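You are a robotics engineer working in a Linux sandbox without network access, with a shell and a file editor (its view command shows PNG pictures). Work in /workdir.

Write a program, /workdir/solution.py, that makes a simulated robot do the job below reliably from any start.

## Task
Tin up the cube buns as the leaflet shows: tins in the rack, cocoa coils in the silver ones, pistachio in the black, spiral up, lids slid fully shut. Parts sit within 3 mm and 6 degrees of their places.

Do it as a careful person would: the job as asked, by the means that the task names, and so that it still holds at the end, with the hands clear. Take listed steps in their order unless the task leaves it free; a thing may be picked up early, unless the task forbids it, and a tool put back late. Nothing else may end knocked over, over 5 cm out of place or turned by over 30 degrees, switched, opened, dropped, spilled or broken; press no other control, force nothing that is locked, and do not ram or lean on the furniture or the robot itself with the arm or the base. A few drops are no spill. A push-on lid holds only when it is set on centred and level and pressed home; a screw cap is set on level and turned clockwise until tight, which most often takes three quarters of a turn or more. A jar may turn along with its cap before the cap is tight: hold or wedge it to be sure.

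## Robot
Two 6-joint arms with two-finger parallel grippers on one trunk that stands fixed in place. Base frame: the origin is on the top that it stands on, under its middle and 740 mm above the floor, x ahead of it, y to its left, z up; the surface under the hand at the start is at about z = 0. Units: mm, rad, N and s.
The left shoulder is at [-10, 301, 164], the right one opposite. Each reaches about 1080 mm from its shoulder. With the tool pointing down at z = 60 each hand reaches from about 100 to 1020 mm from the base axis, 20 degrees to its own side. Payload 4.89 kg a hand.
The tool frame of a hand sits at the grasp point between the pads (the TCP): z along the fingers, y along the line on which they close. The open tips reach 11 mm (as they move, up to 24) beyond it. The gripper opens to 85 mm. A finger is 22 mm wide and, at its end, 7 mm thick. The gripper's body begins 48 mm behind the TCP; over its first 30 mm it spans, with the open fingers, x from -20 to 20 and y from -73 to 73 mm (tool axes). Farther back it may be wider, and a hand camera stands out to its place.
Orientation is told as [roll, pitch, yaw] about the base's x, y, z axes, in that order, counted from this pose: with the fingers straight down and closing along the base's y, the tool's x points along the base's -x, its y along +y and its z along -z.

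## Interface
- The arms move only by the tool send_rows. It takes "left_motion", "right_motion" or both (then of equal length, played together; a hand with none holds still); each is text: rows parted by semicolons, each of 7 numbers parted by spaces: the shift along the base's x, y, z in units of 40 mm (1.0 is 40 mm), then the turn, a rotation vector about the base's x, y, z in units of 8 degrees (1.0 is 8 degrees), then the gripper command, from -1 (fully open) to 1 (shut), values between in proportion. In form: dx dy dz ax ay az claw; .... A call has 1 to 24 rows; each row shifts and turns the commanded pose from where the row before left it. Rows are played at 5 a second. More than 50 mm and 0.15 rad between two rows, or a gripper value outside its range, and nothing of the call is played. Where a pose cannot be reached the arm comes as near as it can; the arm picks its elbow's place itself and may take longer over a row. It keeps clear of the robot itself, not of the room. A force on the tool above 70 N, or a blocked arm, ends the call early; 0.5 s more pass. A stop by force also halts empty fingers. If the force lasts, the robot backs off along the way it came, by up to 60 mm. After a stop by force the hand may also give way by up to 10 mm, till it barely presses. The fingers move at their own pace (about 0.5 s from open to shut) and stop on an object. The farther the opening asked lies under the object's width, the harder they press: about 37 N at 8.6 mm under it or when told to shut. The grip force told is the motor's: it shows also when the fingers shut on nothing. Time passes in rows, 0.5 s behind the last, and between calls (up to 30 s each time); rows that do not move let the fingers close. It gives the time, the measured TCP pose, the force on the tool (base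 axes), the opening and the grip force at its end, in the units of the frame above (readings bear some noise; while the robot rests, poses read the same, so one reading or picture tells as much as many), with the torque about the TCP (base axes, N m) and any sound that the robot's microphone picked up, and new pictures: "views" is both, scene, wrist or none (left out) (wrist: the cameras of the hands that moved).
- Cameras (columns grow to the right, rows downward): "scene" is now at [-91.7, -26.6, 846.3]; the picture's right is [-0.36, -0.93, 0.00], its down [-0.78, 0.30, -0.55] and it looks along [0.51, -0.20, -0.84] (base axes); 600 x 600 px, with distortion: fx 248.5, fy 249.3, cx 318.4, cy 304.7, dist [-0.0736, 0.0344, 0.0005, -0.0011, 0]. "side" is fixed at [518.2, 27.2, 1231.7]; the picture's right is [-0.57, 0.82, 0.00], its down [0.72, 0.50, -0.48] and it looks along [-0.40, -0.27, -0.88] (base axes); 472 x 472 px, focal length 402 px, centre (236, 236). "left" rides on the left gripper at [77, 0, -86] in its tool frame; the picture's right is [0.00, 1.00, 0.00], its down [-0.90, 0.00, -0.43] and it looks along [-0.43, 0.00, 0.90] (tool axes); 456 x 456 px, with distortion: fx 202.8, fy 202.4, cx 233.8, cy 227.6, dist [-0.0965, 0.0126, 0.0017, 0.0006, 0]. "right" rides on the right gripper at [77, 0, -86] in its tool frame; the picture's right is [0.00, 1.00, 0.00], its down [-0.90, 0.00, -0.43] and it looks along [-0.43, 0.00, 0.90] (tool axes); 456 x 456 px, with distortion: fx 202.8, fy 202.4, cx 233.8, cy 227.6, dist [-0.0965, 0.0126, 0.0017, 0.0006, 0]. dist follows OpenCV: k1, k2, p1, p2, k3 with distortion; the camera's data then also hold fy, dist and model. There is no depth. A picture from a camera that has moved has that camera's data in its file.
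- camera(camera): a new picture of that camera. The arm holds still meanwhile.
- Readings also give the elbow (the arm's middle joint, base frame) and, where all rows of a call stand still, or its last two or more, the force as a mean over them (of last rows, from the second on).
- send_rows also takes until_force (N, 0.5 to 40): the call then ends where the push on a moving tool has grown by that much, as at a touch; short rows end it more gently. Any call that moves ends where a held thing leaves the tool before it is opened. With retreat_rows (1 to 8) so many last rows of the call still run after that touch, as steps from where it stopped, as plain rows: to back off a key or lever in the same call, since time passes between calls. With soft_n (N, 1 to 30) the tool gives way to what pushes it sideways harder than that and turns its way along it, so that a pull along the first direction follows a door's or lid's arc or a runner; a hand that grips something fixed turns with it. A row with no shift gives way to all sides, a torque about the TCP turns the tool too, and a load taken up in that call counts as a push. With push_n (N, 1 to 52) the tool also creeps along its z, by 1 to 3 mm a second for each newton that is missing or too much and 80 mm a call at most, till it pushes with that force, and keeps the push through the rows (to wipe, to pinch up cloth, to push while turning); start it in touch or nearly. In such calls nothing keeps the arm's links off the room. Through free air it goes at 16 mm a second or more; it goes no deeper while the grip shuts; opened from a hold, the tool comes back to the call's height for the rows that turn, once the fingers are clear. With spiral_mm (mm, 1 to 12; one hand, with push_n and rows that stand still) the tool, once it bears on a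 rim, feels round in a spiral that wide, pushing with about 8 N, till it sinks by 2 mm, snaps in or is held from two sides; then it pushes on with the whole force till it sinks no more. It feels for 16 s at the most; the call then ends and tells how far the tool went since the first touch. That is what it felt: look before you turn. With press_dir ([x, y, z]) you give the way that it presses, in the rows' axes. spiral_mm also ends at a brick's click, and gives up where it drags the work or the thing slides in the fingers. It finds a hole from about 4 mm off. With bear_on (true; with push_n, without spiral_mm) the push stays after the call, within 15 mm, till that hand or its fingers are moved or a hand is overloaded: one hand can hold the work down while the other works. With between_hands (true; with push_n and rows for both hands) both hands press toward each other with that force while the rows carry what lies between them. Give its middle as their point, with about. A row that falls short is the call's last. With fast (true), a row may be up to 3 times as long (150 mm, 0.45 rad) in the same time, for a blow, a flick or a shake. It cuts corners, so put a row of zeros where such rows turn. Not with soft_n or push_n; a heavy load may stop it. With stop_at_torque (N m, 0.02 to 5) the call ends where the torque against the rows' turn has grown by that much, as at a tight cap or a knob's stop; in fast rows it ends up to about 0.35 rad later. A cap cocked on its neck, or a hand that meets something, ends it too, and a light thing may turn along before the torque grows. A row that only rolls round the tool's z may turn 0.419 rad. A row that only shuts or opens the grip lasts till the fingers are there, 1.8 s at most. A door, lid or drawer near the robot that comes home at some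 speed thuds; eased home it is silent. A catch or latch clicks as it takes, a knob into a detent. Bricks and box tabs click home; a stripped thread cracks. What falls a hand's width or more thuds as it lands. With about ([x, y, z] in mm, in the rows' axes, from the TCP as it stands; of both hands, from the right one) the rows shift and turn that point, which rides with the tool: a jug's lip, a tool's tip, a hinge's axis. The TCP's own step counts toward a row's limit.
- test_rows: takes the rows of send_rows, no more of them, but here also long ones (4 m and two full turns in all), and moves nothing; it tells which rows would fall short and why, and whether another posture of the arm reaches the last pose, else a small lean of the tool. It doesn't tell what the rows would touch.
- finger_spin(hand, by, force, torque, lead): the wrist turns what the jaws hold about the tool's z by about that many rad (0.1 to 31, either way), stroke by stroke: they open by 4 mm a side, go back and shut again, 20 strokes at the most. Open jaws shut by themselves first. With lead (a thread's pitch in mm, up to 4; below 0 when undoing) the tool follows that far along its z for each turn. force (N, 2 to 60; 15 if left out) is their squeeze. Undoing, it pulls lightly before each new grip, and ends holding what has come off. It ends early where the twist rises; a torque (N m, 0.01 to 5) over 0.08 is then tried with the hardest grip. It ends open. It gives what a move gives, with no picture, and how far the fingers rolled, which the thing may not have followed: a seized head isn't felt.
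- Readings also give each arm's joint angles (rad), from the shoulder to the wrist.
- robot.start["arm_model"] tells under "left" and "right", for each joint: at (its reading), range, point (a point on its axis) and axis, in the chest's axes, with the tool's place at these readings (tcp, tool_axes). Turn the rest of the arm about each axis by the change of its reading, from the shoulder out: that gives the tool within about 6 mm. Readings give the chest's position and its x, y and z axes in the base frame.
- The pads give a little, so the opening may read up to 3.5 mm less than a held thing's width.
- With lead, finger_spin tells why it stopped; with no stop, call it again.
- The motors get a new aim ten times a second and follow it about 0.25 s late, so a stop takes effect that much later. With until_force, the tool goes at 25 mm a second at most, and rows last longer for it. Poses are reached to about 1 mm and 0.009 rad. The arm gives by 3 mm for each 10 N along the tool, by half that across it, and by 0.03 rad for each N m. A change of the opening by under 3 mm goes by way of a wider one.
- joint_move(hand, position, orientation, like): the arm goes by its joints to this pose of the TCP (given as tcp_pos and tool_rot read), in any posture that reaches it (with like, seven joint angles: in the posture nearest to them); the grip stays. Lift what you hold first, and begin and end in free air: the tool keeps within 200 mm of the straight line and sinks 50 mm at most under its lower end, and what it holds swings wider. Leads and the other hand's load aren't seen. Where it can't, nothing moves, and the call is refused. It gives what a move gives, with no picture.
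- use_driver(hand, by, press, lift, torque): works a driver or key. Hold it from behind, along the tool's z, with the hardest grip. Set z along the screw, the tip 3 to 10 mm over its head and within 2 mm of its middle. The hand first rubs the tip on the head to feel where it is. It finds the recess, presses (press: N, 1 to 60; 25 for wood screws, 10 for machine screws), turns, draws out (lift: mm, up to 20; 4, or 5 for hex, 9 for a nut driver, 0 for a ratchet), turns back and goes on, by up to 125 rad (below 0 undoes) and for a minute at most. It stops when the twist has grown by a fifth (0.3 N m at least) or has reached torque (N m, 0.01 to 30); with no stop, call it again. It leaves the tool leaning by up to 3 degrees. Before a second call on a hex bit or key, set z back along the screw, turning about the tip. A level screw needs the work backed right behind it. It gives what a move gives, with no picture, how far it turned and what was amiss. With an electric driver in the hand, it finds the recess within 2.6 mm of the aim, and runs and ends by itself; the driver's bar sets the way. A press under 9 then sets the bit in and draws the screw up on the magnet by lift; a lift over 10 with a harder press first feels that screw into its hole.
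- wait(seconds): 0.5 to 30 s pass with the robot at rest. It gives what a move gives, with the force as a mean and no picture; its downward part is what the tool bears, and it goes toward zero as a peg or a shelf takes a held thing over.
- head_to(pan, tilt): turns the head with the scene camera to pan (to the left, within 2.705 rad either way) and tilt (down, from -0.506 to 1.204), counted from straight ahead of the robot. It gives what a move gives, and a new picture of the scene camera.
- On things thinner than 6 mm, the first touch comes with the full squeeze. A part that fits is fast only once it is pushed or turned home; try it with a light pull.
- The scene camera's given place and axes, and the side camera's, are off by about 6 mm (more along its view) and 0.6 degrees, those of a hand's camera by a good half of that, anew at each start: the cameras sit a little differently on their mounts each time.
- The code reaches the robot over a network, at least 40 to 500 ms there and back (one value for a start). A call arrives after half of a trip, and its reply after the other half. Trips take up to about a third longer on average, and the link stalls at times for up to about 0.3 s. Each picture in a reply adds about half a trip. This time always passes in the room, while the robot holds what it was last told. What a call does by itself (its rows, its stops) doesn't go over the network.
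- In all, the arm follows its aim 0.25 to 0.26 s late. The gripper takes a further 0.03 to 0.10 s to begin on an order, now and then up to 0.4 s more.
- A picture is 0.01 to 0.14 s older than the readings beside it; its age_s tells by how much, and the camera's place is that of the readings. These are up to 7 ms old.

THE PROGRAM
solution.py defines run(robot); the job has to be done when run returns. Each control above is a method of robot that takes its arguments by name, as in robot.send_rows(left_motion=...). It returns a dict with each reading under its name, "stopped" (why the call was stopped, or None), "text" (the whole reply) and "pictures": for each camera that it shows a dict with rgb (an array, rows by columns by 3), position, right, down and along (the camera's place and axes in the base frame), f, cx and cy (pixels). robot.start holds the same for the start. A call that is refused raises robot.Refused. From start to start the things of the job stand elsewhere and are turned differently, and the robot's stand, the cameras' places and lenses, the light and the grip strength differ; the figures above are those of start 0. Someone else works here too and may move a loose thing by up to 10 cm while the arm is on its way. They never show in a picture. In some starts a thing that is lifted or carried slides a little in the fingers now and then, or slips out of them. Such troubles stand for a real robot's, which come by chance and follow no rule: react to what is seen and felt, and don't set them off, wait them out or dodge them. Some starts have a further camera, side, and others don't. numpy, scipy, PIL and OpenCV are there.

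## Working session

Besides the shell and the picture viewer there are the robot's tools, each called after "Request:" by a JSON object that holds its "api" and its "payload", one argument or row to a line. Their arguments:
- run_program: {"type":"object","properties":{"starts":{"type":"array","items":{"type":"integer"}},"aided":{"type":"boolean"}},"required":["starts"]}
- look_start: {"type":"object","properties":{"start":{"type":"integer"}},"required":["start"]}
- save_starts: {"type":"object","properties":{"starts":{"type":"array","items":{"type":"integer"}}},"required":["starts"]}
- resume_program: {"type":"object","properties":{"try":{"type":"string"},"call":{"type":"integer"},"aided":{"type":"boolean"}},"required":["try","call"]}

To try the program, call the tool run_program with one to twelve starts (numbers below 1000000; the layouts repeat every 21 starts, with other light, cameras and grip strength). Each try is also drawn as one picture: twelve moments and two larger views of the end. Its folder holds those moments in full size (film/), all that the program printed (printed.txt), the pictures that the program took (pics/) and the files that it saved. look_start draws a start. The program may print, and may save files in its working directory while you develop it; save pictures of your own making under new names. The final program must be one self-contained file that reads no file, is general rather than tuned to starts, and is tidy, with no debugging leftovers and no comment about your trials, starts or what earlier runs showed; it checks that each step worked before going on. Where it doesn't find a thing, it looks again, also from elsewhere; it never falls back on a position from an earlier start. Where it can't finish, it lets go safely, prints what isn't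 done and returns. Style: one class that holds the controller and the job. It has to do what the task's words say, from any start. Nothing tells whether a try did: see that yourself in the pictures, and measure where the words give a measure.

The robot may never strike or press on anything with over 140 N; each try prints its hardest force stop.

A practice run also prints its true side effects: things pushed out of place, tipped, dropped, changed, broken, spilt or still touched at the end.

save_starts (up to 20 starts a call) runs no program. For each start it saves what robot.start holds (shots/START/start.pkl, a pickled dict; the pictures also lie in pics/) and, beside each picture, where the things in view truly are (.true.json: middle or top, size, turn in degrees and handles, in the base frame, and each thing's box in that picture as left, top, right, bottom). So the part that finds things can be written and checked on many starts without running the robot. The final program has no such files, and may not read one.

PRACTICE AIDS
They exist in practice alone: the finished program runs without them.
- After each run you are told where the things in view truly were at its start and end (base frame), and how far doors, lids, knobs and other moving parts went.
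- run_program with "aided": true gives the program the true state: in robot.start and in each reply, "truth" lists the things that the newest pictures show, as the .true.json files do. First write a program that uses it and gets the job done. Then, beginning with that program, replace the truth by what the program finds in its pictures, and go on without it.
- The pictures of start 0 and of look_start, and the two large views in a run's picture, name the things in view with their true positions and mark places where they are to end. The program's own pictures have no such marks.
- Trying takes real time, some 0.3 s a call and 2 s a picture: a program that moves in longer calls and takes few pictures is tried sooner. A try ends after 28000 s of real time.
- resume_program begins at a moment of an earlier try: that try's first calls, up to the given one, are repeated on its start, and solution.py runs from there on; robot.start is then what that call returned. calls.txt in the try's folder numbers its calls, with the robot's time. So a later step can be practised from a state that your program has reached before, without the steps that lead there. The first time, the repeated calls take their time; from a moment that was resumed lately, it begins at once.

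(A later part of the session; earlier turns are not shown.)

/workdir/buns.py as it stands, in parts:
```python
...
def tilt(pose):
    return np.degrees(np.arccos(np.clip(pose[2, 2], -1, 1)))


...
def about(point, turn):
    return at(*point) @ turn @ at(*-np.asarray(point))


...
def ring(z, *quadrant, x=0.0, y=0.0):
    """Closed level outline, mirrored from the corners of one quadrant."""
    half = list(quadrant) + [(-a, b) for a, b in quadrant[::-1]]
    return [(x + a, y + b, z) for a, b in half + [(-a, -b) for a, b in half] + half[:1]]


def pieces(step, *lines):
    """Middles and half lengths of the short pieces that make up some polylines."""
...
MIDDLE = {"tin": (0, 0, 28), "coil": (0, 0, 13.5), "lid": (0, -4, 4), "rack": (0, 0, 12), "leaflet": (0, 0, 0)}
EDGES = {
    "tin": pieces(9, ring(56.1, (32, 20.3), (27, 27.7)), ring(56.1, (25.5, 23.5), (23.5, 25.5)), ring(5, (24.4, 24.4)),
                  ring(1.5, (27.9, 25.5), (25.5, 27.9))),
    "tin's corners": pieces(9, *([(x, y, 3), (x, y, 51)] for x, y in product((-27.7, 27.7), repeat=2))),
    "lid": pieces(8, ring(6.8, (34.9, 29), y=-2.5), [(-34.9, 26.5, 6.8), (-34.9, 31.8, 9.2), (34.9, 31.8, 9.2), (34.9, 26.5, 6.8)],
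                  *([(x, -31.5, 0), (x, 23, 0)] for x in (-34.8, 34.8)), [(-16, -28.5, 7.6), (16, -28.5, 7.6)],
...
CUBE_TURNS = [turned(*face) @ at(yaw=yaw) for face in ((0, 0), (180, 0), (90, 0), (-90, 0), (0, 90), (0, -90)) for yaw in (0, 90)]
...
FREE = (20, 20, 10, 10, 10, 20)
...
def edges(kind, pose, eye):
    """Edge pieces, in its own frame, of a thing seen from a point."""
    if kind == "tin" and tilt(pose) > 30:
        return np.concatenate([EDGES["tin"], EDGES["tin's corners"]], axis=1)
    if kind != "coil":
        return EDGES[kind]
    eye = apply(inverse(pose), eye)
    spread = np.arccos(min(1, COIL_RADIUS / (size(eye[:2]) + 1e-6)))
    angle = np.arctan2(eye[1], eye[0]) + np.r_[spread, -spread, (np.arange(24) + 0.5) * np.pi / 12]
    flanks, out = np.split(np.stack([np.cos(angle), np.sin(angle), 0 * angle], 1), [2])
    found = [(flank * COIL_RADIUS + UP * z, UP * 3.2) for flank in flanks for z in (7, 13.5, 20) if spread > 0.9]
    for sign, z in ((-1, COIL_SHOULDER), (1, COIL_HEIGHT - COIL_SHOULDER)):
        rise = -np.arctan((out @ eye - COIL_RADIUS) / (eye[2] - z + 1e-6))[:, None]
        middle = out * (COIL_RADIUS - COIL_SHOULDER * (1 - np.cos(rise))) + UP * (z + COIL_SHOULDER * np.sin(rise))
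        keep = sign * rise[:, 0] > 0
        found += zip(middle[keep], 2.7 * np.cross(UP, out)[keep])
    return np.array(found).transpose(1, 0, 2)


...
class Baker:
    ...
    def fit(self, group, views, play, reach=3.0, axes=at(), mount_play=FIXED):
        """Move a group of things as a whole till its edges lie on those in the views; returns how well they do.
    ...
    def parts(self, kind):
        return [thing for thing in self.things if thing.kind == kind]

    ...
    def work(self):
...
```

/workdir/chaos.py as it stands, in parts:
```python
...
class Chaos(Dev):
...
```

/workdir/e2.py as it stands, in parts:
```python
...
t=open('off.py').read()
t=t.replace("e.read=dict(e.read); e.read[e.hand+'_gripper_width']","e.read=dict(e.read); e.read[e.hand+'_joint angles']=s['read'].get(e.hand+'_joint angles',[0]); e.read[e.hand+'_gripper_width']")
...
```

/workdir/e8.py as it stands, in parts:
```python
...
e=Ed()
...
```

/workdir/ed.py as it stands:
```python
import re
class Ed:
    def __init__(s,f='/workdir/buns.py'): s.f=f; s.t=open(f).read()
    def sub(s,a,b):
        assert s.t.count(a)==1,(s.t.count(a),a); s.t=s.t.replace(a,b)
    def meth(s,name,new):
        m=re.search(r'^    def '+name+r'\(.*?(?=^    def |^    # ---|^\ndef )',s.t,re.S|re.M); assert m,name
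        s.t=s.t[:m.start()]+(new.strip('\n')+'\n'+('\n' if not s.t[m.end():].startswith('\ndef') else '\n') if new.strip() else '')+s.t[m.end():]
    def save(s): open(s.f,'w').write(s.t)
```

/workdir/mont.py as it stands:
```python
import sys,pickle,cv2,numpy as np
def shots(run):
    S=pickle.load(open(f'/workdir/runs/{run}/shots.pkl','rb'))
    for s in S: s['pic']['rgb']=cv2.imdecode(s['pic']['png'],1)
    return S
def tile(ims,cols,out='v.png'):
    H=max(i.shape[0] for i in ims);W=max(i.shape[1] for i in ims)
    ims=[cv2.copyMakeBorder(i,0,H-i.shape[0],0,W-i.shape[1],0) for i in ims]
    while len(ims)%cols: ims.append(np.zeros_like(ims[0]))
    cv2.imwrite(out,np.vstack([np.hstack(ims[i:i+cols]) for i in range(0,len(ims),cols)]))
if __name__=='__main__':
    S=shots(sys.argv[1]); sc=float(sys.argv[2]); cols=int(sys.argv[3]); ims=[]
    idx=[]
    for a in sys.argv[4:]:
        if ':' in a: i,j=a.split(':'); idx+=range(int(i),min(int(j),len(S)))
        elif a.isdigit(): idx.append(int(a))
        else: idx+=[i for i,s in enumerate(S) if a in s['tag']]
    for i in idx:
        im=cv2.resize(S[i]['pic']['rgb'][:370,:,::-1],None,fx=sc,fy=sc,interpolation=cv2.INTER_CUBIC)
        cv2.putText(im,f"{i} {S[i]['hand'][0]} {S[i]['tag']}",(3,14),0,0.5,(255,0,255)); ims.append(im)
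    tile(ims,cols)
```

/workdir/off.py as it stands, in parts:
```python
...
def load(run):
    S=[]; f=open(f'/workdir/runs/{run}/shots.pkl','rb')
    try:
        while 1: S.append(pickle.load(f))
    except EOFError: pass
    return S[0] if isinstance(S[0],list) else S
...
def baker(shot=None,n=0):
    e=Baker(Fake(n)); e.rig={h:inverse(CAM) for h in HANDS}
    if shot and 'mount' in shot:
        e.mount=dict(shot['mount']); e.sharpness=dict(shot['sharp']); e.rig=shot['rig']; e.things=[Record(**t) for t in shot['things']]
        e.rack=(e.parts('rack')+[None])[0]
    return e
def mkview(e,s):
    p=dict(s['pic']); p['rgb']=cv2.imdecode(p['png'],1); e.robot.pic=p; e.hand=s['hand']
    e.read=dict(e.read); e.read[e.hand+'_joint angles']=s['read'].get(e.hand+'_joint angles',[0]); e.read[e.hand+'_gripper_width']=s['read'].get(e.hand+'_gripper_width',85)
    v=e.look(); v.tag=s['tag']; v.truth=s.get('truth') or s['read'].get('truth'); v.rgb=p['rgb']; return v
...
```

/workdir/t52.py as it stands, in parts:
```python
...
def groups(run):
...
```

View /workdir/v.png

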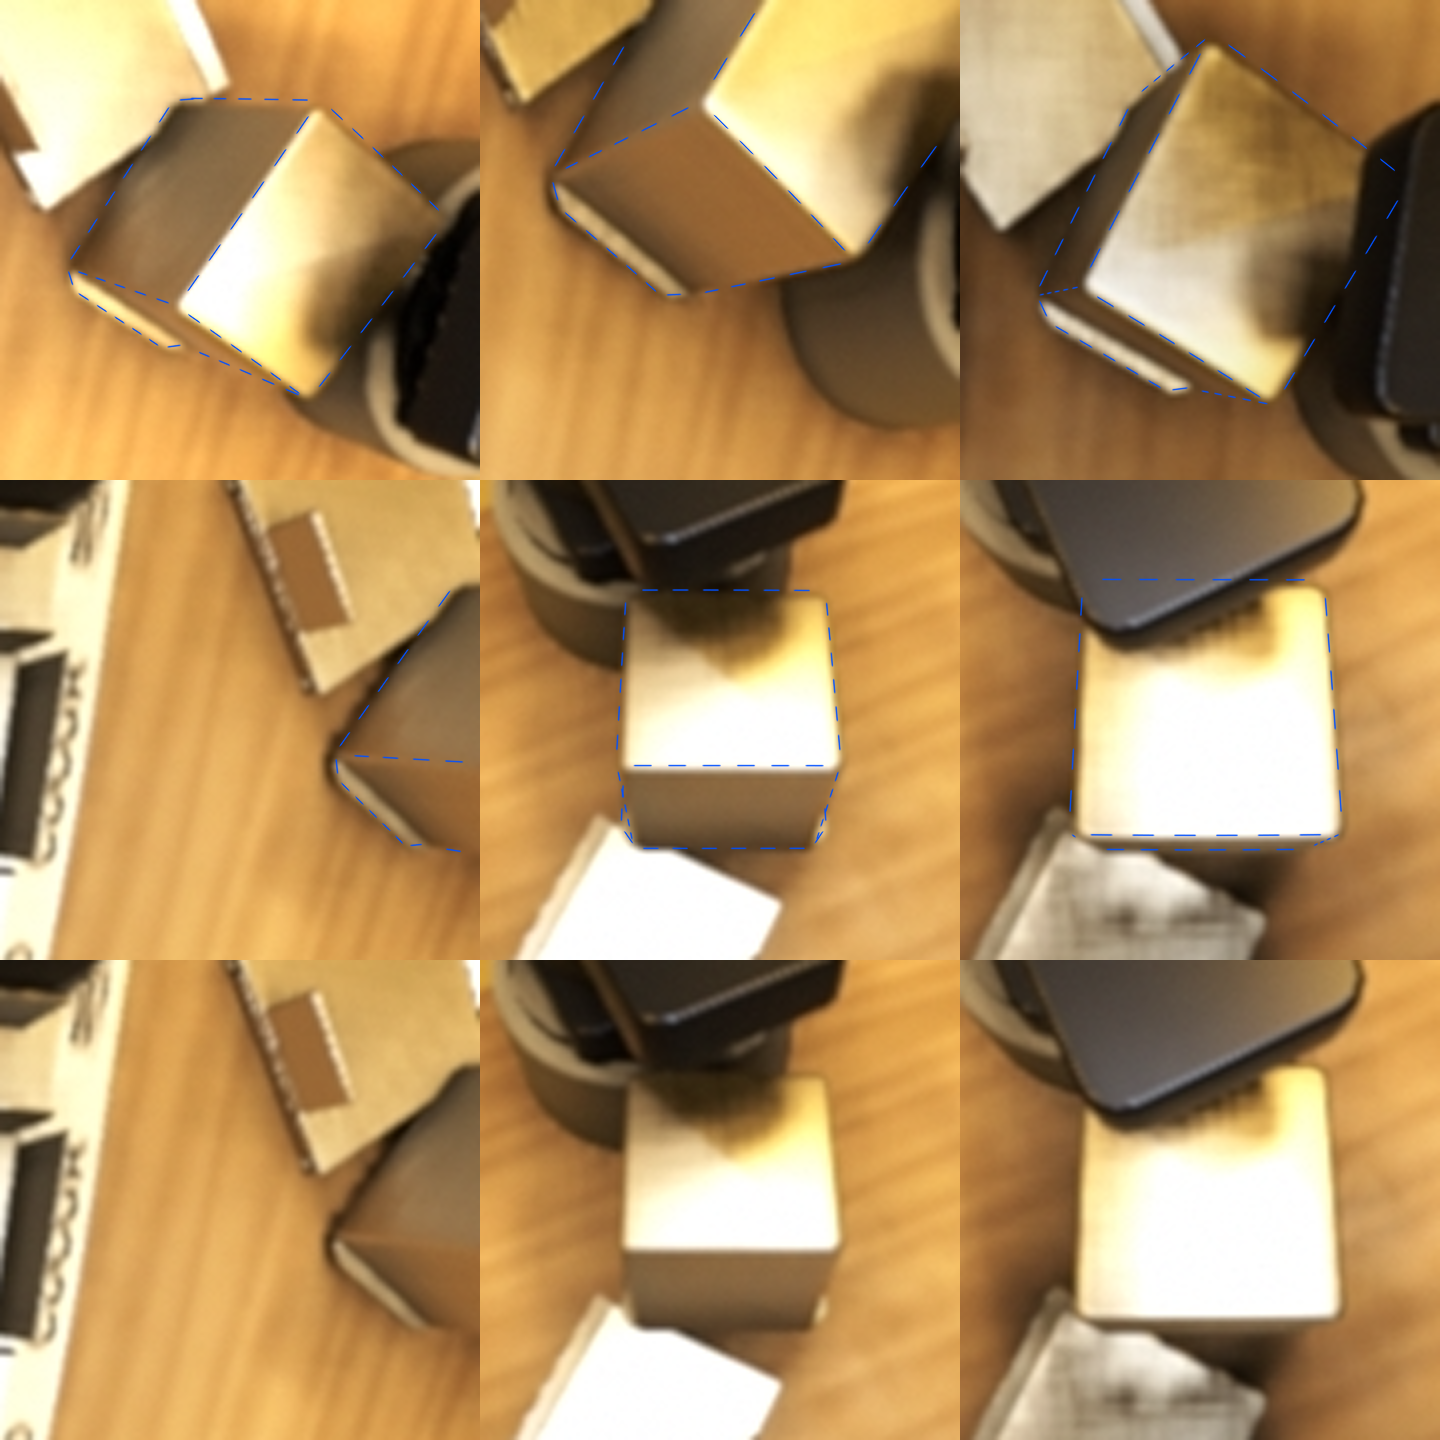

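```bash
cd /workdir && cat t52.py; cat > t57.py <<'E'
from off import *
S=load('030_start169'); e=baker(S[70]); p=[t for t in e.parts('tin') if t.slot is None][0]
V=[mkview(e,s) for s in S[65:71]]
first=p.pose
top=[ring(56.1, (32, 20.3), (27, 27.7)), ring(56.1, (25.5, 23.5), (23.5, 25.5)), ring(5, (24.4, 24.4))]
for b,z,c in product((26,26.5,27,27.5,27.9),(0.5,1.5),(27,)):
    EDGES['tin']=pieces(9,*top,ring(z,(b,b-2.4),(b-2.4,b)))
    EDGES["tin's corners"]=pieces(9, *([(x*(b-.6), y*(b-.6), 3), (x*c, y*c, 51)] for x, y in product((-1,1), repeat=2)))
    out=[]
    for views in (V[4:],V[:4],V):
        r=[]
        for turn in CUBE_TURNS[:1]+CUBE_TURNS[-1:]:
            p.pose=first@about(MIDDLE['tin'],turn); r.append(round(e.fit([p],views,FREE,3),2))
        out.append(r)
    print(b,z,c,np.array(out).ravel())
E
python t57.py
```

```text
from off import *
from multiprocessing import Pool
import itertools
cv2.setNumThreads(1)
def groups(run):
    S=load(run); out=[]
    for tag,g in itertools.groupby(enumerate(S),key=lambda a:'i' if a[1]['tag'] in('inspect','look_at_end') else a[1]['tag']):
        g=list(g)[:4]
        if tag not in('i','seek') or len(g)<3: continue
        pos=np.array(g[-1][1]['pic']['position'])
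        T=[t for t in g[-1][1]['truth'] if 'cube tin' in t['name'] and t['tilt']>80 and size(np.subtract(t['centre'],pos)[:2])<(120 if tag=='i' else 200)]
        if T and not any(size(np.subtract(T[0]['centre'],o[3]['centre']))<3 and o[1]==tag for o in out): out.append((run,tag,g,T[0]))
    return out
def f(a):
    run,tag,g,t=a; e=baker(g[-1][1]); e.things=[x for x in e.things if not(x.kind=='tin' and size(centre(x)-t['centre'])<30)]
    V=[mkview(e,s) for _,s in g]; p=Record(kind='tin',pose=at(),slot=None,sort=0)
    e.fit_best(p,[at(*t['centre'],y)@turned(x=180)@at(z=-28) for y in range(0,90,10)],V,SLIDING,reach=4)
    base=p.pose; R=[]
    for turn in CUBE_TURNS:
        p.pose=base@about(MIDDLE['tin'],turn); q=e.fit([p],V,FREE); N=sum(len(e.visible(p,v)[0]) for v in V)
        z=p.pose[2,:3]; k=int(np.argmax(abs(z))); R.append((q,N,(86,90,0 if z[2]>0 else 180)[k],p.pose))
    return run,tag,g[0][0],t['tilt'],R
if __name__=='__main__':
    A=[a for r in ('021_start1','021_start6','021_start9','029_start85','029_start140','029_start162','029_start141','029_start142','029_start143','029_start163','029_start164','029_start165') for a in groups(r)]
    with Pool(2) as p: O=p.map(f,A)
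    pickle.dump(O,open('cubes.pkl','wb'))
    for run,tag,n,t,R in O:
        s=lambda key:(lambda r:f"{r[2]:3d}{'*' if r[2]!=t else ' '}q{r[0]:.2f}/{r[1]}")(max(R,key=key))
        print(run[:3],run[9:],tag,n,'true',t,'|',s(lambda r:r[0]),'|',s(lambda r:(r[0]-.5)*r[1]),'|',s(lambda r:(r[0]-.35)*r[1]),'|',s(lambda r:(r[0]-.2)*r[1]))
26 0.5 27 [0.68 1.02 0.81 0.65 0.7  0.59]
26 1.5 27 [0.49 0.92 0.87 0.6  0.79 0.82]
26.5 0.5 27 [0.84 1.   0.89 0.66 0.77 0.59]
26.5 1.5 27 [0.49 0.92 0.87 0.6  0.79 0.82]
27 0.5 27 [0.98 1.   0.92 0.64 0.84 0.57]
27 1.5 27 [0.49 0.92 0.87 0.6  0.79 0.82]
27.5 0.5 27 [0.89 1.03 0.88 0.63 0.78 0.61]
27.5 1.5 27 [0.95 0.93 0.97 0.63 0.82 0.84]
27.9 0.5 27 [0.76 1.03 0.84 0.62 0.72 0.59]
27.9 1.5 27 [0.76 1.02 0.88 0.66 0.75 0.76]
```

```bash
cd /workdir && cat > t58.py <<'E'
from t52 import *
top=[ring(56.1, (32, 20.3), (27, 27.7)), ring(56.1, (25.5, 23.5), (23.5, 25.5)), ring(5, (24.4, 24.4))]
if __name__=='__main__':
    runs=['021_start1','021_start6','021_start9','029_start85','029_start140','029_start162','029_start141','029_start142','029_start143','029_start163','029_start164','029_start165']+[r[5:] for r in glob.glob('runs/030_*')]
    A=[a for r in runs for a in groups(r)]
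    print(len(A))
    for b,z,c0,c in ((27.9,1.5,27.7,27.7),(27,0.5,26.4,27),(27,0.5,27.3,27.3),(27.3,0.5,27.1,27.1),(27.4,1,27.1,27.1)):
        EDGES['tin']=pieces(9,*top,ring(z,(b,b-2.4),(b-2.4,b)))
        EDGES["tin's corners"]=pieces(9, *([(x*c0, y*c0, 3), (x*c, y*c, 51)] for x, y in product((-1,1), repeat=2)))
        with Pool(2) as p: O=p.map(f,A)
        cls=lambda t:180 if t>150 else 86 if t<88 else 90
        res=[]
        for run,tag,n,t,R in O:
            good=max([r[0] for r in R if r[2]==cls(t)],default=0); bad=max([r[0] for r in R if r[2]!=cls(t)],default=0); res.append((good,good-bad))
        res=np.array(res); print(b,z,c0,c,'mean q',res[:,0].mean().round(3),'margin',res[:,1].mean().round(3),'wrong',(res[:,1]<0).sum(),'wrong>.04',(res[:,1]<-.04).sum(),'low',(res[:,0]<.62).sum(),flush=True)
E
timeout 570 python t58.py
```

```text
57multiprocessing.pool.RemoteTraceback: 
"""
Traceback (most recent call last):
  File "/workdir/t52.py", line 17, in f
    e.fit_best(p,[at(*t['centre'],y)@turned(x=180)@at(z=-28) for y in range(0,90,10)],V,SLIDING,reach=4)
    ~~~~~~~~~~^^^^^^^^^^^^^^^^^^^^^^^^^^^^^^^^^^^^^^^^^^^^^^^^^^^^^^^^^^^^^^^^^^^^^^^^^^^^^^^^^^^^^^^^^^
TypeError: Baker.fit_best() missing 1 required positional argument: 'doubt'
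"""

The above exception was the direct cause of the following exception:

Traceback (most recent call last):
  File "/workdir/t58.py", line 10, in <module>
    with Pool(2) as p: O=p.map(f,A)
                         ~~~~~^^^^^
TypeError: Baker.fit_best() missing 1 required positional argument: 'doubt'
```

```bash
cd /workdir && sed -i 's/V,SLIDING,reach=4)/V,SLIDING,lambda q:0,reach=4)/' t52.py && timeout 570 python t58.py
```

```text
57
27.9 1.5 27.7 27.7 mean q 0.75 margin 0.022 wrong 20 wrong>.04 6 low 7
27 0.5 26.4 27 mean q 0.799 margin 0.039 wrong 18 wrong>.04 8 low 5
27 0.5 27.3 27.3 mean q 0.799 margin 0.039 wrong 18 wrong>.04 8 low 5
27.3 0.5 27.1 27.1 mean q 0.798 margin 0.026 wrong 22 wrong>.04 13 low 6
27.4 1 27.1 27.1 mean q 0.813 margin 0.039 wrong 17 wrong>.04 8 low 3
```

```bash
cd /workdir && sed -i 's/for b,z,c0,c in .*:$/for b,z,c0,c in ((27.9,1.5,27.7,27.7),(27,0.5,27.6,27.6),(27.4,1,27.6,27.6),(27.55,1.3,27.6,27.6)):/; s/r\[2\]==cls(t)/(r[2]>100)==(t>150) and r[2]/; s/r\[2\]!=cls(t)/not((r[2]>100)==(t>150) and r[2])/' t58.py && timeout 570 python t58.py
```

```text
57
27.9 1.5 27.7 27.7 mean q 0.758 margin 0.068 wrong 8 wrong>.04 3 low 7
27 0.5 27.6 27.6 mean q 0.753 margin 0.064 wrong 10 wrong>.04 3 low 8
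27.4 1 27.6 27.6 mean q 0.764 margin 0.057 wrong 6 wrong>.04 0 low 8
27.55 1.3 27.6 27.6 mean q 0.763 margin 0.056 wrong 9 wrong>.04 1 low 9
```

```bash
cd /workdir && python - <<'E'
from ed import *
e=Ed()
s=e.t
a=s.index('EDGES = {'); b=s.index('    "lid": pieces(8')
e.sub(s[a:b],'''TIN_MOUTH = [ring(56.1, (32, 20.3), (27, 27.7)), ring(56.1, (25.5, 23.5), (23.5, 25.5)), ring(5, (24.4, 24.4))]
EDGES = {
    "tin": pieces(9, *TIN_MOUTH, ring(1.5, (27.9, 25.5), (25.5, 27.9))),
    "tumbled tin": pieces(9, *TIN_MOUTH, ring(1, (27.4, 25), (25, 27.4)),
                          *([(x, y, 3), (x, y, 51)] for x, y in product((-27.6, 27.6), repeat=2))),
''')
e.sub('''    if kind == "tin" and tilt(pose) > 30:
        return np.concatenate([EDGES["tin"], EDGES["tin's corners"]], axis=1)
    if kind != "coil":
        return EDGES[kind]
''','''    if kind != "coil":
        return EDGES["tumbled tin" if kind == "tin" and tilt(pose) > 30 else kind]
''')
e.save()
E
cat > solution.py <<'E'
import sys; sys.path.insert(0,'/workdir')
from chaos import Chaos
def run(robot):
    Chaos.MODE=dict(tin=['tumble','tumble','near'],coil=['tumble','tumble','path'],lid=['near']); Chaos.PROB=0.6; Chaos.PER=dict(tin=2,coil=1,lid=0)
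    Chaos(robot).work()
E
cat res.py lg.sh
```

```text
"""Judge runs from the last truth recorded in the log shots (aided runs)."""
import sys,glob,re,collections
for run in sorted(glob.glob(f'/workdir/runs/{sys.argv[1]}_*')):
    L=open(run+'/log.txt').read(); c=lambda k:len(re.findall(k,L))
    print(run.split('/')[-1],L.strip().split('\n')[-1],'| picks',c('PLAN'),'slip',c('BACK OUT.*left the tool'),'backout',c('BACK OUT'),'inspfail',c('INSPECT FAILED'),'verfail',c('VERIFY FAILED'),'nudge',c(r'\d  +nudge'),'askew',c('ASKEW'),'jam',c('genexpr'),'pour',c('POUR'),'noplan',c('NO PLAN'),'err',c('STEP ERROR|Traceback'),'|',open(run+'/printed.txt').read().strip().split('\n')[-1][:60])
#!/bin/bash
# condensed log
grep -v "insert_tin'\] stopped in row 1\|\['nudge', 'shift'\]\|\['insert_lid', 'shift'\]" runs/$1/log.txt | sed -e 's/stopped in row [0-9]* ([a-z]* hand): //; s/the force on the tool changed/force/; s/np.float64//g; s/  */ /g; s/cpu [0-9.]*//; s/the commanded pose is now the measured one//' | cut -c1-${2:-200}
```

Request:
{"api": "run_program", "payload": {
  "starts": [162,168,169,170],
  "aided": true
}}

```text
start 162: the program ran to its end; ended at 1027 s after 833 calls; force stops 0; side effects: none; picture: runs/031_start162/film.png
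truly, at the start (base frame, mm): tin rack middle [252.0, 50.0, 15.0], turned -90.0 degrees; cocoa dough coil middle [349.0, -79.0, 22.0], turned -9.0 degrees; sliding lid middle [226.0, -195.0, 13.0], turned -12.0 degrees; cube tin middle [205.0, 361.0, 28.0], turned 50.0 degrees; pistachio dough coil middle [445.0, 0.0, 18.0], turned -152.0 degrees; sliding lid middle [224.0, -312.0, 13.0], turned 6.0 degrees; cube tin middle [358.0, 407.0, 28.0], turned -3.0 degrees; cocoa dough coil middle [414.0, 201.0, 19.0], turned 162.0 degrees; sliding lid middle [369.0, -293.0, 13.0], turned 116.0 degrees; cube tin middle [426.0, 294.0, 28.0], turned -37.0 degrees; pistachio dough coil middle [329.0, 279.0, 14.0], turned -146.0 degrees; sliding lid middle [421.0, -170.0, 13.0], turned -24.0 degrees; leaflet middle [609.0, 40.0, 133.0], turned -95.0 degrees; pastry board middle [393.0, 43.0, 4.0], turned -97.0 degrees
truly, at the end (base frame, mm): tin rack middle [254.0, 50.0, 15.0], turned -90.0 degrees; cube tin middle [263.0, 181.0, 31.0], turned 90.0 degrees; cocoa dough coil middle [263.0, 182.0, 21.0], turned -78.0 degrees; sliding lid middle [264.0, 93.0, 67.0], turned -90.0 degrees; cube tin middle [264.0, -82.0, 31.0], turned 90.0 degrees; pistachio dough coil middle [264.0, -81.0, 21.0], turned 154.0 degrees; sliding lid middle [265.0, -83.0, 67.0], turned -90.0 degrees; cube tin middle [264.0, 6.0, 31.0], turned 90.0 degrees; cocoa dough coil middle [263.0, 6.0, 21.0], turned 98.0 degrees; sliding lid middle [261.0, 181.0, 67.0], turned -90.0 degrees; cube tin middle [263.0, 94.0, 31.0], turned -90.0 degrees; pistachio dough coil middle [264.0, 93.0, 21.0], turned 126.0 degrees; sliding lid middle [264.0, 5.0, 67.0], turned -90.0 degrees; pastry board middle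 [393.0, 43.0, 4.0], turned -97.0 degrees; leaflet middle [609.0, 40.0, 133.0], turned -95.0 degrees
Trouble with a tin: the held thing left the tool
Trouble with a tin: the held thing left the tool
Trouble with a tin: the fingers did not close on the part
Trouble with a coil: the held thing left the tool
Trouble with a lid: the fingers did not close on the part
All four buns are tinned up.

start 168: the program ran to its end; ended at 741 s after 642 calls; force stops 0; side effects: none; picture: runs/031_start168/film.png
truly, at the start (base frame, mm): tin rack middle [260.0, -34.0, 15.0], turned -89.0 degrees; cube tin middle [255.0, 247.0, 28.0], turned 37.0 degrees; cocoa dough coil middle [292.0, -258.0, 14.0], turned -11.0 degrees; sliding lid middle [115.0, -301.0, 13.0], turned -171.0 degrees; cube tin middle [139.0, 164.0, 28.0], turned 101.0 degrees; pistachio dough coil middle [440.0, -49.0, 14.0], turned -109.0 degrees; sliding lid middle [198.0, -641.0, 13.0], turned -59.0 degrees; cube tin middle [489.0, 193.0, 28.0], turned -101.0 degrees; cocoa dough coil middle [360.0, 122.0, 14.0], turned -55.0 degrees; sliding lid middle [342.0, -553.0, 13.0], turned -138.0 degrees; cube tin middle [94.0, -135.0, 28.0], turned 167.0 degrees; pistachio dough coil middle [467.0, 75.0, 14.0], turned -133.0 degrees; sliding lid middle [248.0, -395.0, 13.0], turned 153.0 degrees; leaflet middle [626.0, -123.0, 133.0], turned -88.0 degrees; pastry board middle [376.0, -150.0, 4.0], turned -90.0 degrees
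truly, at the end (base frame, mm): tin rack middle [263.0, -35.0, 15.0], turned -89.0 degrees; cube tin middle [270.0, 97.0, 31.0], turned 91.0 degrees; cocoa dough coil middle [274.0, -80.0, 21.0], turned -39.0 degrees; sliding lid middle [277.0, -168.0, 67.0], turned -89.0 degrees; cube tin middle [272.0, 9.0, 31.0], turned 91.0 degrees; pistachio dough coil middle [272.0, 8.0, 21.0], turned -80.0 degrees; sliding lid middle [275.0, -78.0, 67.0], turned -89.0 degrees; cube tin middle [274.0, -79.0, 31.0], turned -89.0 degrees; cocoa dough coil middle [271.0, 96.0, 21.0], turned -20.0 degrees; sliding lid middle [271.0, 96.0, 67.0], turned -89.0 degrees; cube tin middle [277.0, -167.0, 31.0], turned -89.0 degrees; pistachio dough coil middle [277.0, -168.0, 21.0], turned -85.0 degrees; sliding lid middle [273.0, 9.0, 67.0], turned -89.0 degrees; pastry board middle [376.0, -150.0, 4.0], turned -90.0 degrees; leaflet middle [626.0, -123.0, 133.0], turned -88.0 degrees
Trouble with a tin: the fingers did not close on the part
Trouble with a tin: the held thing left the tool
Trouble with a tin: the held thing left the tool
Trouble with a coil: the held thing left the tool
All four buns are tinned up.

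start 169: the program ran to its end; ended at 813 s after 654 calls; force stops 0; side effects: none; picture: runs/031_start169/film.png
truly, at the start (base frame, mm): tin rack middle [252.0, 50.0, 15.0], turned -90.0 degrees; cube tin middle [131.0, 154.0, 28.0], turned 92.0 degrees; cocoa dough coil middle [375.0, -58.0, 22.0], turned 90.0 degrees; sliding lid middle [128.0, -60.0, 13.0], turned 123.0 degrees; cube tin middle [286.0, 429.0, 28.0], turned 168.0 degrees; pistachio dough coil middle [461.0, -14.0, 14.0], turned 81.0 degrees; sliding lid middle [272.0, -328.0, 13.0], turned -64.0 degrees; cube tin middle [394.0, 263.0, 28.0], turned 161.0 degrees; cocoa dough coil middle [431.0, 119.0, 18.0], turned -77.0 degrees; sliding lid middle [141.0, -235.0, 13.0], turned 45.0 degrees; cube tin middle [425.0, 360.0, 28.0], turned -31.0 degrees; pistachio dough coil middle [394.0, 10.0, 22.0], turned 7.0 degrees; sliding lid middle [473.0, -284.0, 13.0], turned -113.0 degrees; leaflet middle [614.0, 49.0, 133.0], turned -93.0 degrees; pastry board middle [375.0, -23.0, 4.0], turned -90.0 degrees; brownie pack middle [146.0, -685.0, 9.0], turned -4.0 degrees
truly, at the end (base frame, mm): tin rack middle [252.0, 50.0, 15.0], turned -90.0 degrees; cocoa dough coil middle [262.0, 183.0, 21.0], turned 65.0 degrees; sliding lid middle [263.0, 92.0, 67.0], turned -90.0 degrees; cube tin middle [262.0, 93.0, 31.0], turned -90.0 degrees; pistachio dough coil middle [262.0, -81.0, 21.0], turned 50.0 degrees; sliding lid middle [263.0, 5.0, 67.0], turned -90.0 degrees; cube tin middle [262.0, 181.0, 31.0], turned -90.0 degrees; cocoa dough coil middle [264.0, 5.0, 21.0], turned 81.0 degrees; sliding lid middle [263.0, 181.0, 67.0], turned -90.0 degrees; cube tin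 middle [262.0, -82.0, 31.0], turned -90.0 degrees; pistachio dough coil middle [263.0, 93.0, 21.0], turned 44.0 degrees; sliding lid middle [263.0, -82.0, 67.0], turned -90.0 degrees; docker handle middle [264.0, 576.0, 12.0], turned -87.0 degrees; drying board middle [406.0, 565.0, 10.0], turned -90.0 degrees; pastry board middle [375.0, -23.0, 4.0], turned -90.0 degrees; docker frame middle [406.0, 572.0, 24.0], turned -180.0 degrees
Trouble with a tin: the held thing left the tool
Trouble with a tin: the held thing left the tool
Trouble with a coil: the held thing left the tool
All four buns are tinned up.

start 170: the program ran to its end; ended at 1066 s after 697 calls; force stops 0; side effects: none; picture: runs/031_start170/film.png
truly, at the start (base frame, mm): tin rack middle [254.0, -161.0, 15.0], turned -91.0 degrees; cube tin middle [267.0, 114.0, 28.0], turned -98.0 degrees; cocoa dough coil middle [90.0, -52.0, 14.0], turned 50.0 degrees; sliding lid middle [87.0, -286.0, 13.0], turned 118.0 degrees; cube tin middle [133.0, 235.0, 28.0], turned 120.0 degrees; pistachio dough coil middle [442.0, -123.0, 19.0], turned -54.0 degrees; sliding lid middle [270.0, -556.0, 13.0], turned -84.0 degrees; cube tin middle [502.0, 159.0, 28.0], turned -161.0 degrees; cocoa dough coil middle [414.0, -32.0, 22.0], turned 46.0 degrees; sliding lid middle [383.0, -497.0, 13.0], turned -147.0 degrees; cube tin middle [383.0, 71.0, 28.0], turned -138.0 degrees; pistachio dough coil middle [50.0, 109.0, 14.0], turned 126.0 degrees; sliding lid middle [185.0, -435.0, 13.0], turned -112.0 degrees; leaflet middle [599.0, -174.0, 133.0], turned -95.0 degrees; pastry board middle [393.0, -146.0, 4.0], turned -84.0 degrees
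truly, at the end (base frame, mm): tin rack middle [254.0, -161.0, 15.0], turned -91.0 degrees; cube tin middle [266.0, -29.0, 31.0], turned -91.0 degrees; cocoa dough coil middle [263.0, -207.0, 21.0], turned 135.0 degrees; sliding lid middle [264.0, -206.0, 67.0], turned -92.0 degrees; cube tin middle [262.0, -294.0, 31.0], turned -91.0 degrees; pistachio dough coil middle [262.0, -293.0, 21.0], turned -174.0 degrees; sliding lid middle [266.0, -116.0, 67.0], turned -91.0 degrees; cube tin middle [263.0, -206.0, 31.0], turned -91.0 degrees; cocoa dough coil middle [266.0, -29.0, 21.0], turned 70.0 degrees; sliding lid middle [267.0, -29.0, 67.0], turned -91.0 degrees; cube tin middle [265.0, -117.0, 31.0], turned -91.0 degrees; pistachio dough coil middle [265.0, -116.0, 21.0], turned 151.0 degrees; sliding lid middle [263.0, -294.0, 67.0], turned -91.0 degrees; pastry board middle [393.0, -145.0, 4.0], turned -84.0 degrees; leaflet middle [599.0, -174.0, 133.0], turned -95.0 degrees
Trouble with a tin: the held thing left the tool
Trouble with a tin: the held thing left the tool
Trouble with a coil: the held thing left the tool
Trouble with a lid: the part has slipped
All four buns are tinned up.
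```

```bash
cd /workdir && python res.py 031; ./lg.sh 031_start162 190 | tail -48; cat runs/031_start162/printed.txt | tail -5; ls runs/031_start162
```

```text
031_start162 1027 #166 END cpu 198 | picks 21 slip 3 backout 5 inspfail 1 verfail 0 nudge 4 askew 0 jam 0 pour 0 noplan 0 err 0 | All four buns are tinned up.
031_start168 741 #133 END cpu 130 | picks 17 slip 3 backout 4 inspfail 0 verfail 0 nudge 2 askew 0 jam 3 pour 0 noplan 0 err 0 | All four buns are tinned up.
031_start169 813 #135 END cpu 137 | picks 19 slip 3 backout 3 inspfail 0 verfail 0 nudge 1 askew 0 jam 0 pour 0 noplan 0 err 0 | All four buns are tinned up.
031_start170 1066 #137 END cpu 114 | picks 19 slip 3 backout 4 inspfail 0 verfail 0 nudge 2 askew 0 jam 0 pour 0 noplan 0 err 0 | All four buns are tinned up.
681 #115 hold q0.74 [-0.9 -0.5 -0. ] [-0.1 -0.1 0.4] w 42.9 rack q0.83 [ 0. -0.] ERR[ 0.1 -1. -0.3] tilt4 
697 #117 content 0 q0.88 [2. 0.4] ERR[ 0.4 -0.9 -0.3] tilt0 tin ERR[ 0. -0.9 0. ] tilt0
697 #117 nudge
711 #119 content 0 q0.87 [-0.7 -0.8] ERR[-0.7 -0.2 -0.3] tilt0 tin ERR[ 0.1 -0.9 0. ] tilt0
711 #119 PLAN coil (440.6,-0.3,5.9 y-1 t18) -> 3 left lean 18/0 w 42 cost 1 
719 #121 inspect 0.80 0.74 (442.0,0.1,6.0 y-2 t15) [1.3 0.4 0.1] ERR[ 0.4 -0.5 1.2] tilt14
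729 #122 hold q0.74 [-0.4 -0.2 -0. ] [0. 0. 0.1] w 41.9 rack q0.82 [0. 0.] ERR[-0.3 -0.2 1.4] tilt1 
741 #124 content 1 q1.04 [1.3 1.3] ERR[ 0.6 -1.2 -0.3] tilt0 tin ERR[0.2 0.1 0. ] tilt0
741 #124 nudge
754 #126 content 1 q0.83 [-0. 0.1] ERR[ 0.5 -0.8 -0.3] tilt0 tin ERR[0.4 0.2 0. ] tilt0
754 #126 PLAN coil (329.3,278.6,0.0 y-0 t0) -> 1 left lean 0/0 w 42 cost 1 
762 #128 inspect 0.81 0.72 (328.9,278.8,0.0 y1 t0) [-0.3 0.2 0. ] ERR[-0.1 -0.2 -0.3] tilt0
772 #129 hold q0.74 [-1. -0.1 -0.7] [-0. -0.1 -0. ] w 42.5 rack q0.82 [0. 0.] ERR[-0.1 -0.5 2.5] tilt0 
784 #131 content 1 q0.96 [2.4 1.3] ERR[ 0.4 -0.7 -0.3] tilt0 tin ERR[ 0.1 -0.4 0. ] tilt0
784 #131 nudge
798 #133 content 1 q0.89 [0.7 0.5] ERR[-0.1 -1.1 -0.3] tilt0 tin ERR[ 0.4 -0.5 0. ] tilt0
798 #133 PLAN coil (349.4,-79.7,7.8 y-0 t0) -> 0 left lean 0/0 w 42 cost 2 
804 #135 inspect 0.86 0.90 (349.2,-79.7,8.1 y-0 t0) [-0.3 -0. 0.3] ERR[ 0.2 -0.7 -0.2] tilt0
814 #136 hold q0.90 [-0.9 -0.6 -0.3] [-0.1 0.1 -0. ] w 42.3 rack q0.82 [-0. 0.] ERR[-0.1 -1.7 0.2] tilt0 
827 #138 content 0 q0.87 [-3.6 -0.5] ERR[-0.4 -0.7 -0.3] tilt0 tin ERR[ 0.2 -0.3 0. ] tilt0
827 #138 nudge
842 #140 content 0 q0.91 [-0.2 -0.6] ERR[-0.1 -1.1 -0.3] tilt0 tin ERR[ 0.5 -0.3 0. ] tilt0
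842 #140 PLAN lid (372.7,-292.4,0.0 y-64 t0) -> 3 left lean 0/0 w 3 cost 1 
848 #142 inspect 0.79 0.75 (373.0,-291.9,0.0 y-64 t0) [0.3 0.5 0. ] ERR[ 4. 1.1 -0.3] tilt0
856 #142 BACK OUT holding False the fingers did not close on the part
860 #142 SEEK lid [ 345.9 -305.1 33.7]
870 #146 discover lid ['(369.3,-293.9,0.0 y116 t0) sNone q0.92 l0.9 ERR[ 0.3 -0.9 -0.3] tilt0'] 
870 #146 truth [([226.0, -195.0, 13.0], 0), ([224.0, -312.0, 13.0], 0), ([369.0, -293.0, 13.0], 0), ([421.0, -170.0, 13.0], 0)]
870 #146 PLAN lid (420.8,-170.5,0.0 y-24 t0) -> 2 left lean 0/0 w 3 cost 1 
878 #148 inspect 0.94 0.93 (420.9,-170.3,0.0 y-24 t0) [0. 0.1 0. ] ERR[-0.1 -0.3 -0.3] tilt0
892 #149 hold q0.81 [ 0.1 0. -2.2] [-0.1 -0.1 -0. ] w 2.9 rack q0.79 [ 1.7 -0.5] ERR[-0.4 -1.1 2.3] tilt0 tin ERR[ 1.3 -1. 0. ] tilt0
904 #149 stop ['carry_out', 'insert_lid'] force [235.1 4.7 89.2] F [-2.6 -0.2 -0.7] w 2.9 []
909 #151 verify lid True q0.90 [ 0. 0.3 51. ] [0. 0. 0.3] rack q0.82 [-0.3 -0.3] ERR[ 0.1 -0.4 -0.3] tilt0
909 #151 PLAN lid (225.5,-195.6,0.0 y-12 t0) -> 1 left lean 0/0 w 3 cost 7 
914 #153 inspect 0.88 0.74 (226.0,-195.3,0.0 y-12 t0) [0.5 0.3 0. ] ERR[-0. -0.3 -0.3] tilt0
929 #154 hold q0.88 [ 0.5 0.3 -1.1] [-0.1 0. 0. ] w 2.9 rack q0.71 [1.4 0. ] ERR[0.1 0.1 2. ] tilt0 tin ERR[ 1.9 -0.4 0. ] tilt0
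940 #154 stop ['carry_out', 'insert_lid'] force [234.2 92.2 88.6] F [-1.5 -1. 0.3] w 2.9 []
946 #156 verify lid True q0.95 [ 0.5 0.7 51. ] [0. 0. 0.1] rack q0.76 [-1. -0.6] ERR[-0. -0.6 -0.3] tilt0
946 #156 PLAN lid (369.3,-293.9,0.0 y116 t0) -> 0 left lean 0/0 w 3 cost 13 
952 #158 inspect 0.88 0.88 (369.1,-294.2,0.0 y116 t0) [-0.2 -0.3 0. ] ERR[ 0.1 -1.2 -0.3] tilt0
970 #159 hold q0.66 [ 1.3 -0. -1.8] [-0. 0.1 0.1] w 2.9 rack q0.66 [0. 0.] ERR[-0.2 0.1 0.9] tilt0 tin ERR[ 0.3 -0.4 0. ] tilt0
982 #159 stop ['carry_out', 'insert_lid'] force [230.2 181.8 86.7] F [-0.2 -0.2 -0.1] w 2.9 []
987 #161 verify lid True q0.90 [-0. -0.1 51. ] [ 0. 0. -1.5] rack q0.49 [ 0.4 -0.5] ERR[-0.2 -0.7 -0.3] tilt0
987 #161 PLAN lid (224.1,-312.6,0.0 y6 t0) -> 3 left lean 15/15 w 3 cost 53 
994 #163 inspect 0.99 1.02 (224.2,-312.2,0.0 y6 t0) [0.1 0.4 0. ] ERR[ 0.2 -0.2 -0.3] tilt0
1009 #164 hold q0.80 [ 0.5 0.2 -0.7] [-0.2 -0.1 0.1] w 2.9 rack q0.70 [0.7 1.8] ERR[ 0.2 -0.4 1.3] tilt0 tin ERR[0.9 0.1 0. ] tilt0
1026 #166 verify lid True q0.93 [ 0.2 0.3 51. ] [ 0. 0. -0.7] rack q0.66 [-0.6 -0.5] ERR[-0.6 -0.5 -0.3] tilt0
1027 #166 END 
Trouble with a tin: the held thing left the tool
Trouble with a tin: the fingers did not close on the part
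Trouble with a coil: the held thing left the tool
Trouble with a lid: the fingers did not close on the part
All four buns are tinned up.
calls.txt
film
film.png
log.txt
pics
printed.txt
shots.pkl
solution.py
```

```bash
cd /workdir && cat > t59.py <<'E'
from off import *
S=load('031_start162')
for i in range(157,len(S)):
    T=S[i]['truth']; print(i,S[i]['tag'],[(t['name'][:7],t['centre'],t.get('yaw',t.get('turn'))) for t in T if ('lid' in t['name'] or 'cube tin' in t['name']) and abs(t['centre'][1]-181)<20 or 'rack' in t['name']])
print([t for t in S[-1]['truth'] if 'lid' in t['name']][0])
E
python t59.py; tail -42 runs/031_start162/calls.txt | cut -c1-170; python off.py 031_start162 2 2 159 160
```

```text
157 inspect [('tin rac', [253.0, 50.0, 15.0], -90.0)]
158 check_hold [('tin rac', [253.0, 50.0, 15.0], -90.0), ('cube ti', [263.0, 181.0, 31.0], 90.0), ('sliding', [213.0, 180.0, 85.0], -90.0)]
159 verify [('tin rac', [253.0, 50.0, 15.0], -90.0), ('sliding', [260.0, 181.0, 67.0], -90.0)]
160 verify [('tin rac', [253.0, 50.0, 15.0], -90.0), ('sliding', [260.0, 181.0, 67.0], -90.0)]
161 inspect [('tin rac', [253.0, 50.0, 15.0], -90.0), ('sliding', [260.0, 181.0, 67.0], -90.0)]
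162 inspect [('tin rac', [253.0, 50.0, 15.0], -90.0), ('sliding', [260.0, 181.0, 67.0], -90.0)]
163 check_hold [('tin rac', [253.0, 50.0, 15.0], -90.0), ('sliding', [260.0, 181.0, 67.0], -90.0)]
164 verify [('tin rac', [254.0, 50.0, 15.0], -90.0), ('sliding', [261.0, 181.0, 67.0], -90.0)]
165 verify [('tin rac', [254.0, 50.0, 15.0], -90.0), ('sliding', [261.0, 181.0, 67.0], -90.0)]
{'name': 'sliding lid', 'centre': [264.0, 93.0, 67.0], 'size': [70.0, 63.0, 25.0], 'yaw': -90.0, 'tilt': 0, 'foot_top_z': [54.0, 79.0]}
792 980.7 s send_rows
793 982.0 s send_rows
794 983.2 s send_rows
795 984.2 s send_rows
796 984.4 s test_rows
797 985.4 s send_rows
798 985.5 s camera
799 985.7 s test_rows
800 986.9 s send_rows
801 987.0 s camera
802 987.9 s test_rows
803 988.0 s test_rows
804 988.1 s test_rows
805 992.6 s send_rows
806 992.7 s camera
807 993.8 s send_rows
808 993.9 s camera
809 995.6 s send_rows
810 999.5 s send_rows
811 1000.3 s send_rows
812 1001.5 s send_rows
813 1003.1 s send_rows
814 1006.5 s send_rows
815 1009.2 s send_rows
816 1009.4 s camera
817 1011.2 s send_rows
818 1012.0 s send_rows
819 1012.8 s send_rows
820 1014.6 s send_rows
821 1016.4 s send_rows
822 1018.2 s send_rows
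823 1020.0 s send_rows
824 1021.7 s send_rows
825 1022.7 s send_rows
826 1022.8 s test_rows
827 1024.2 s send_rows
828 1024.3 s camera
829 1024.5 s test_rows
830 1025.8 s send_rows
831 1025.9 s camera
832 1026.6 s test_rows
833 1027.4 s send_rows
```

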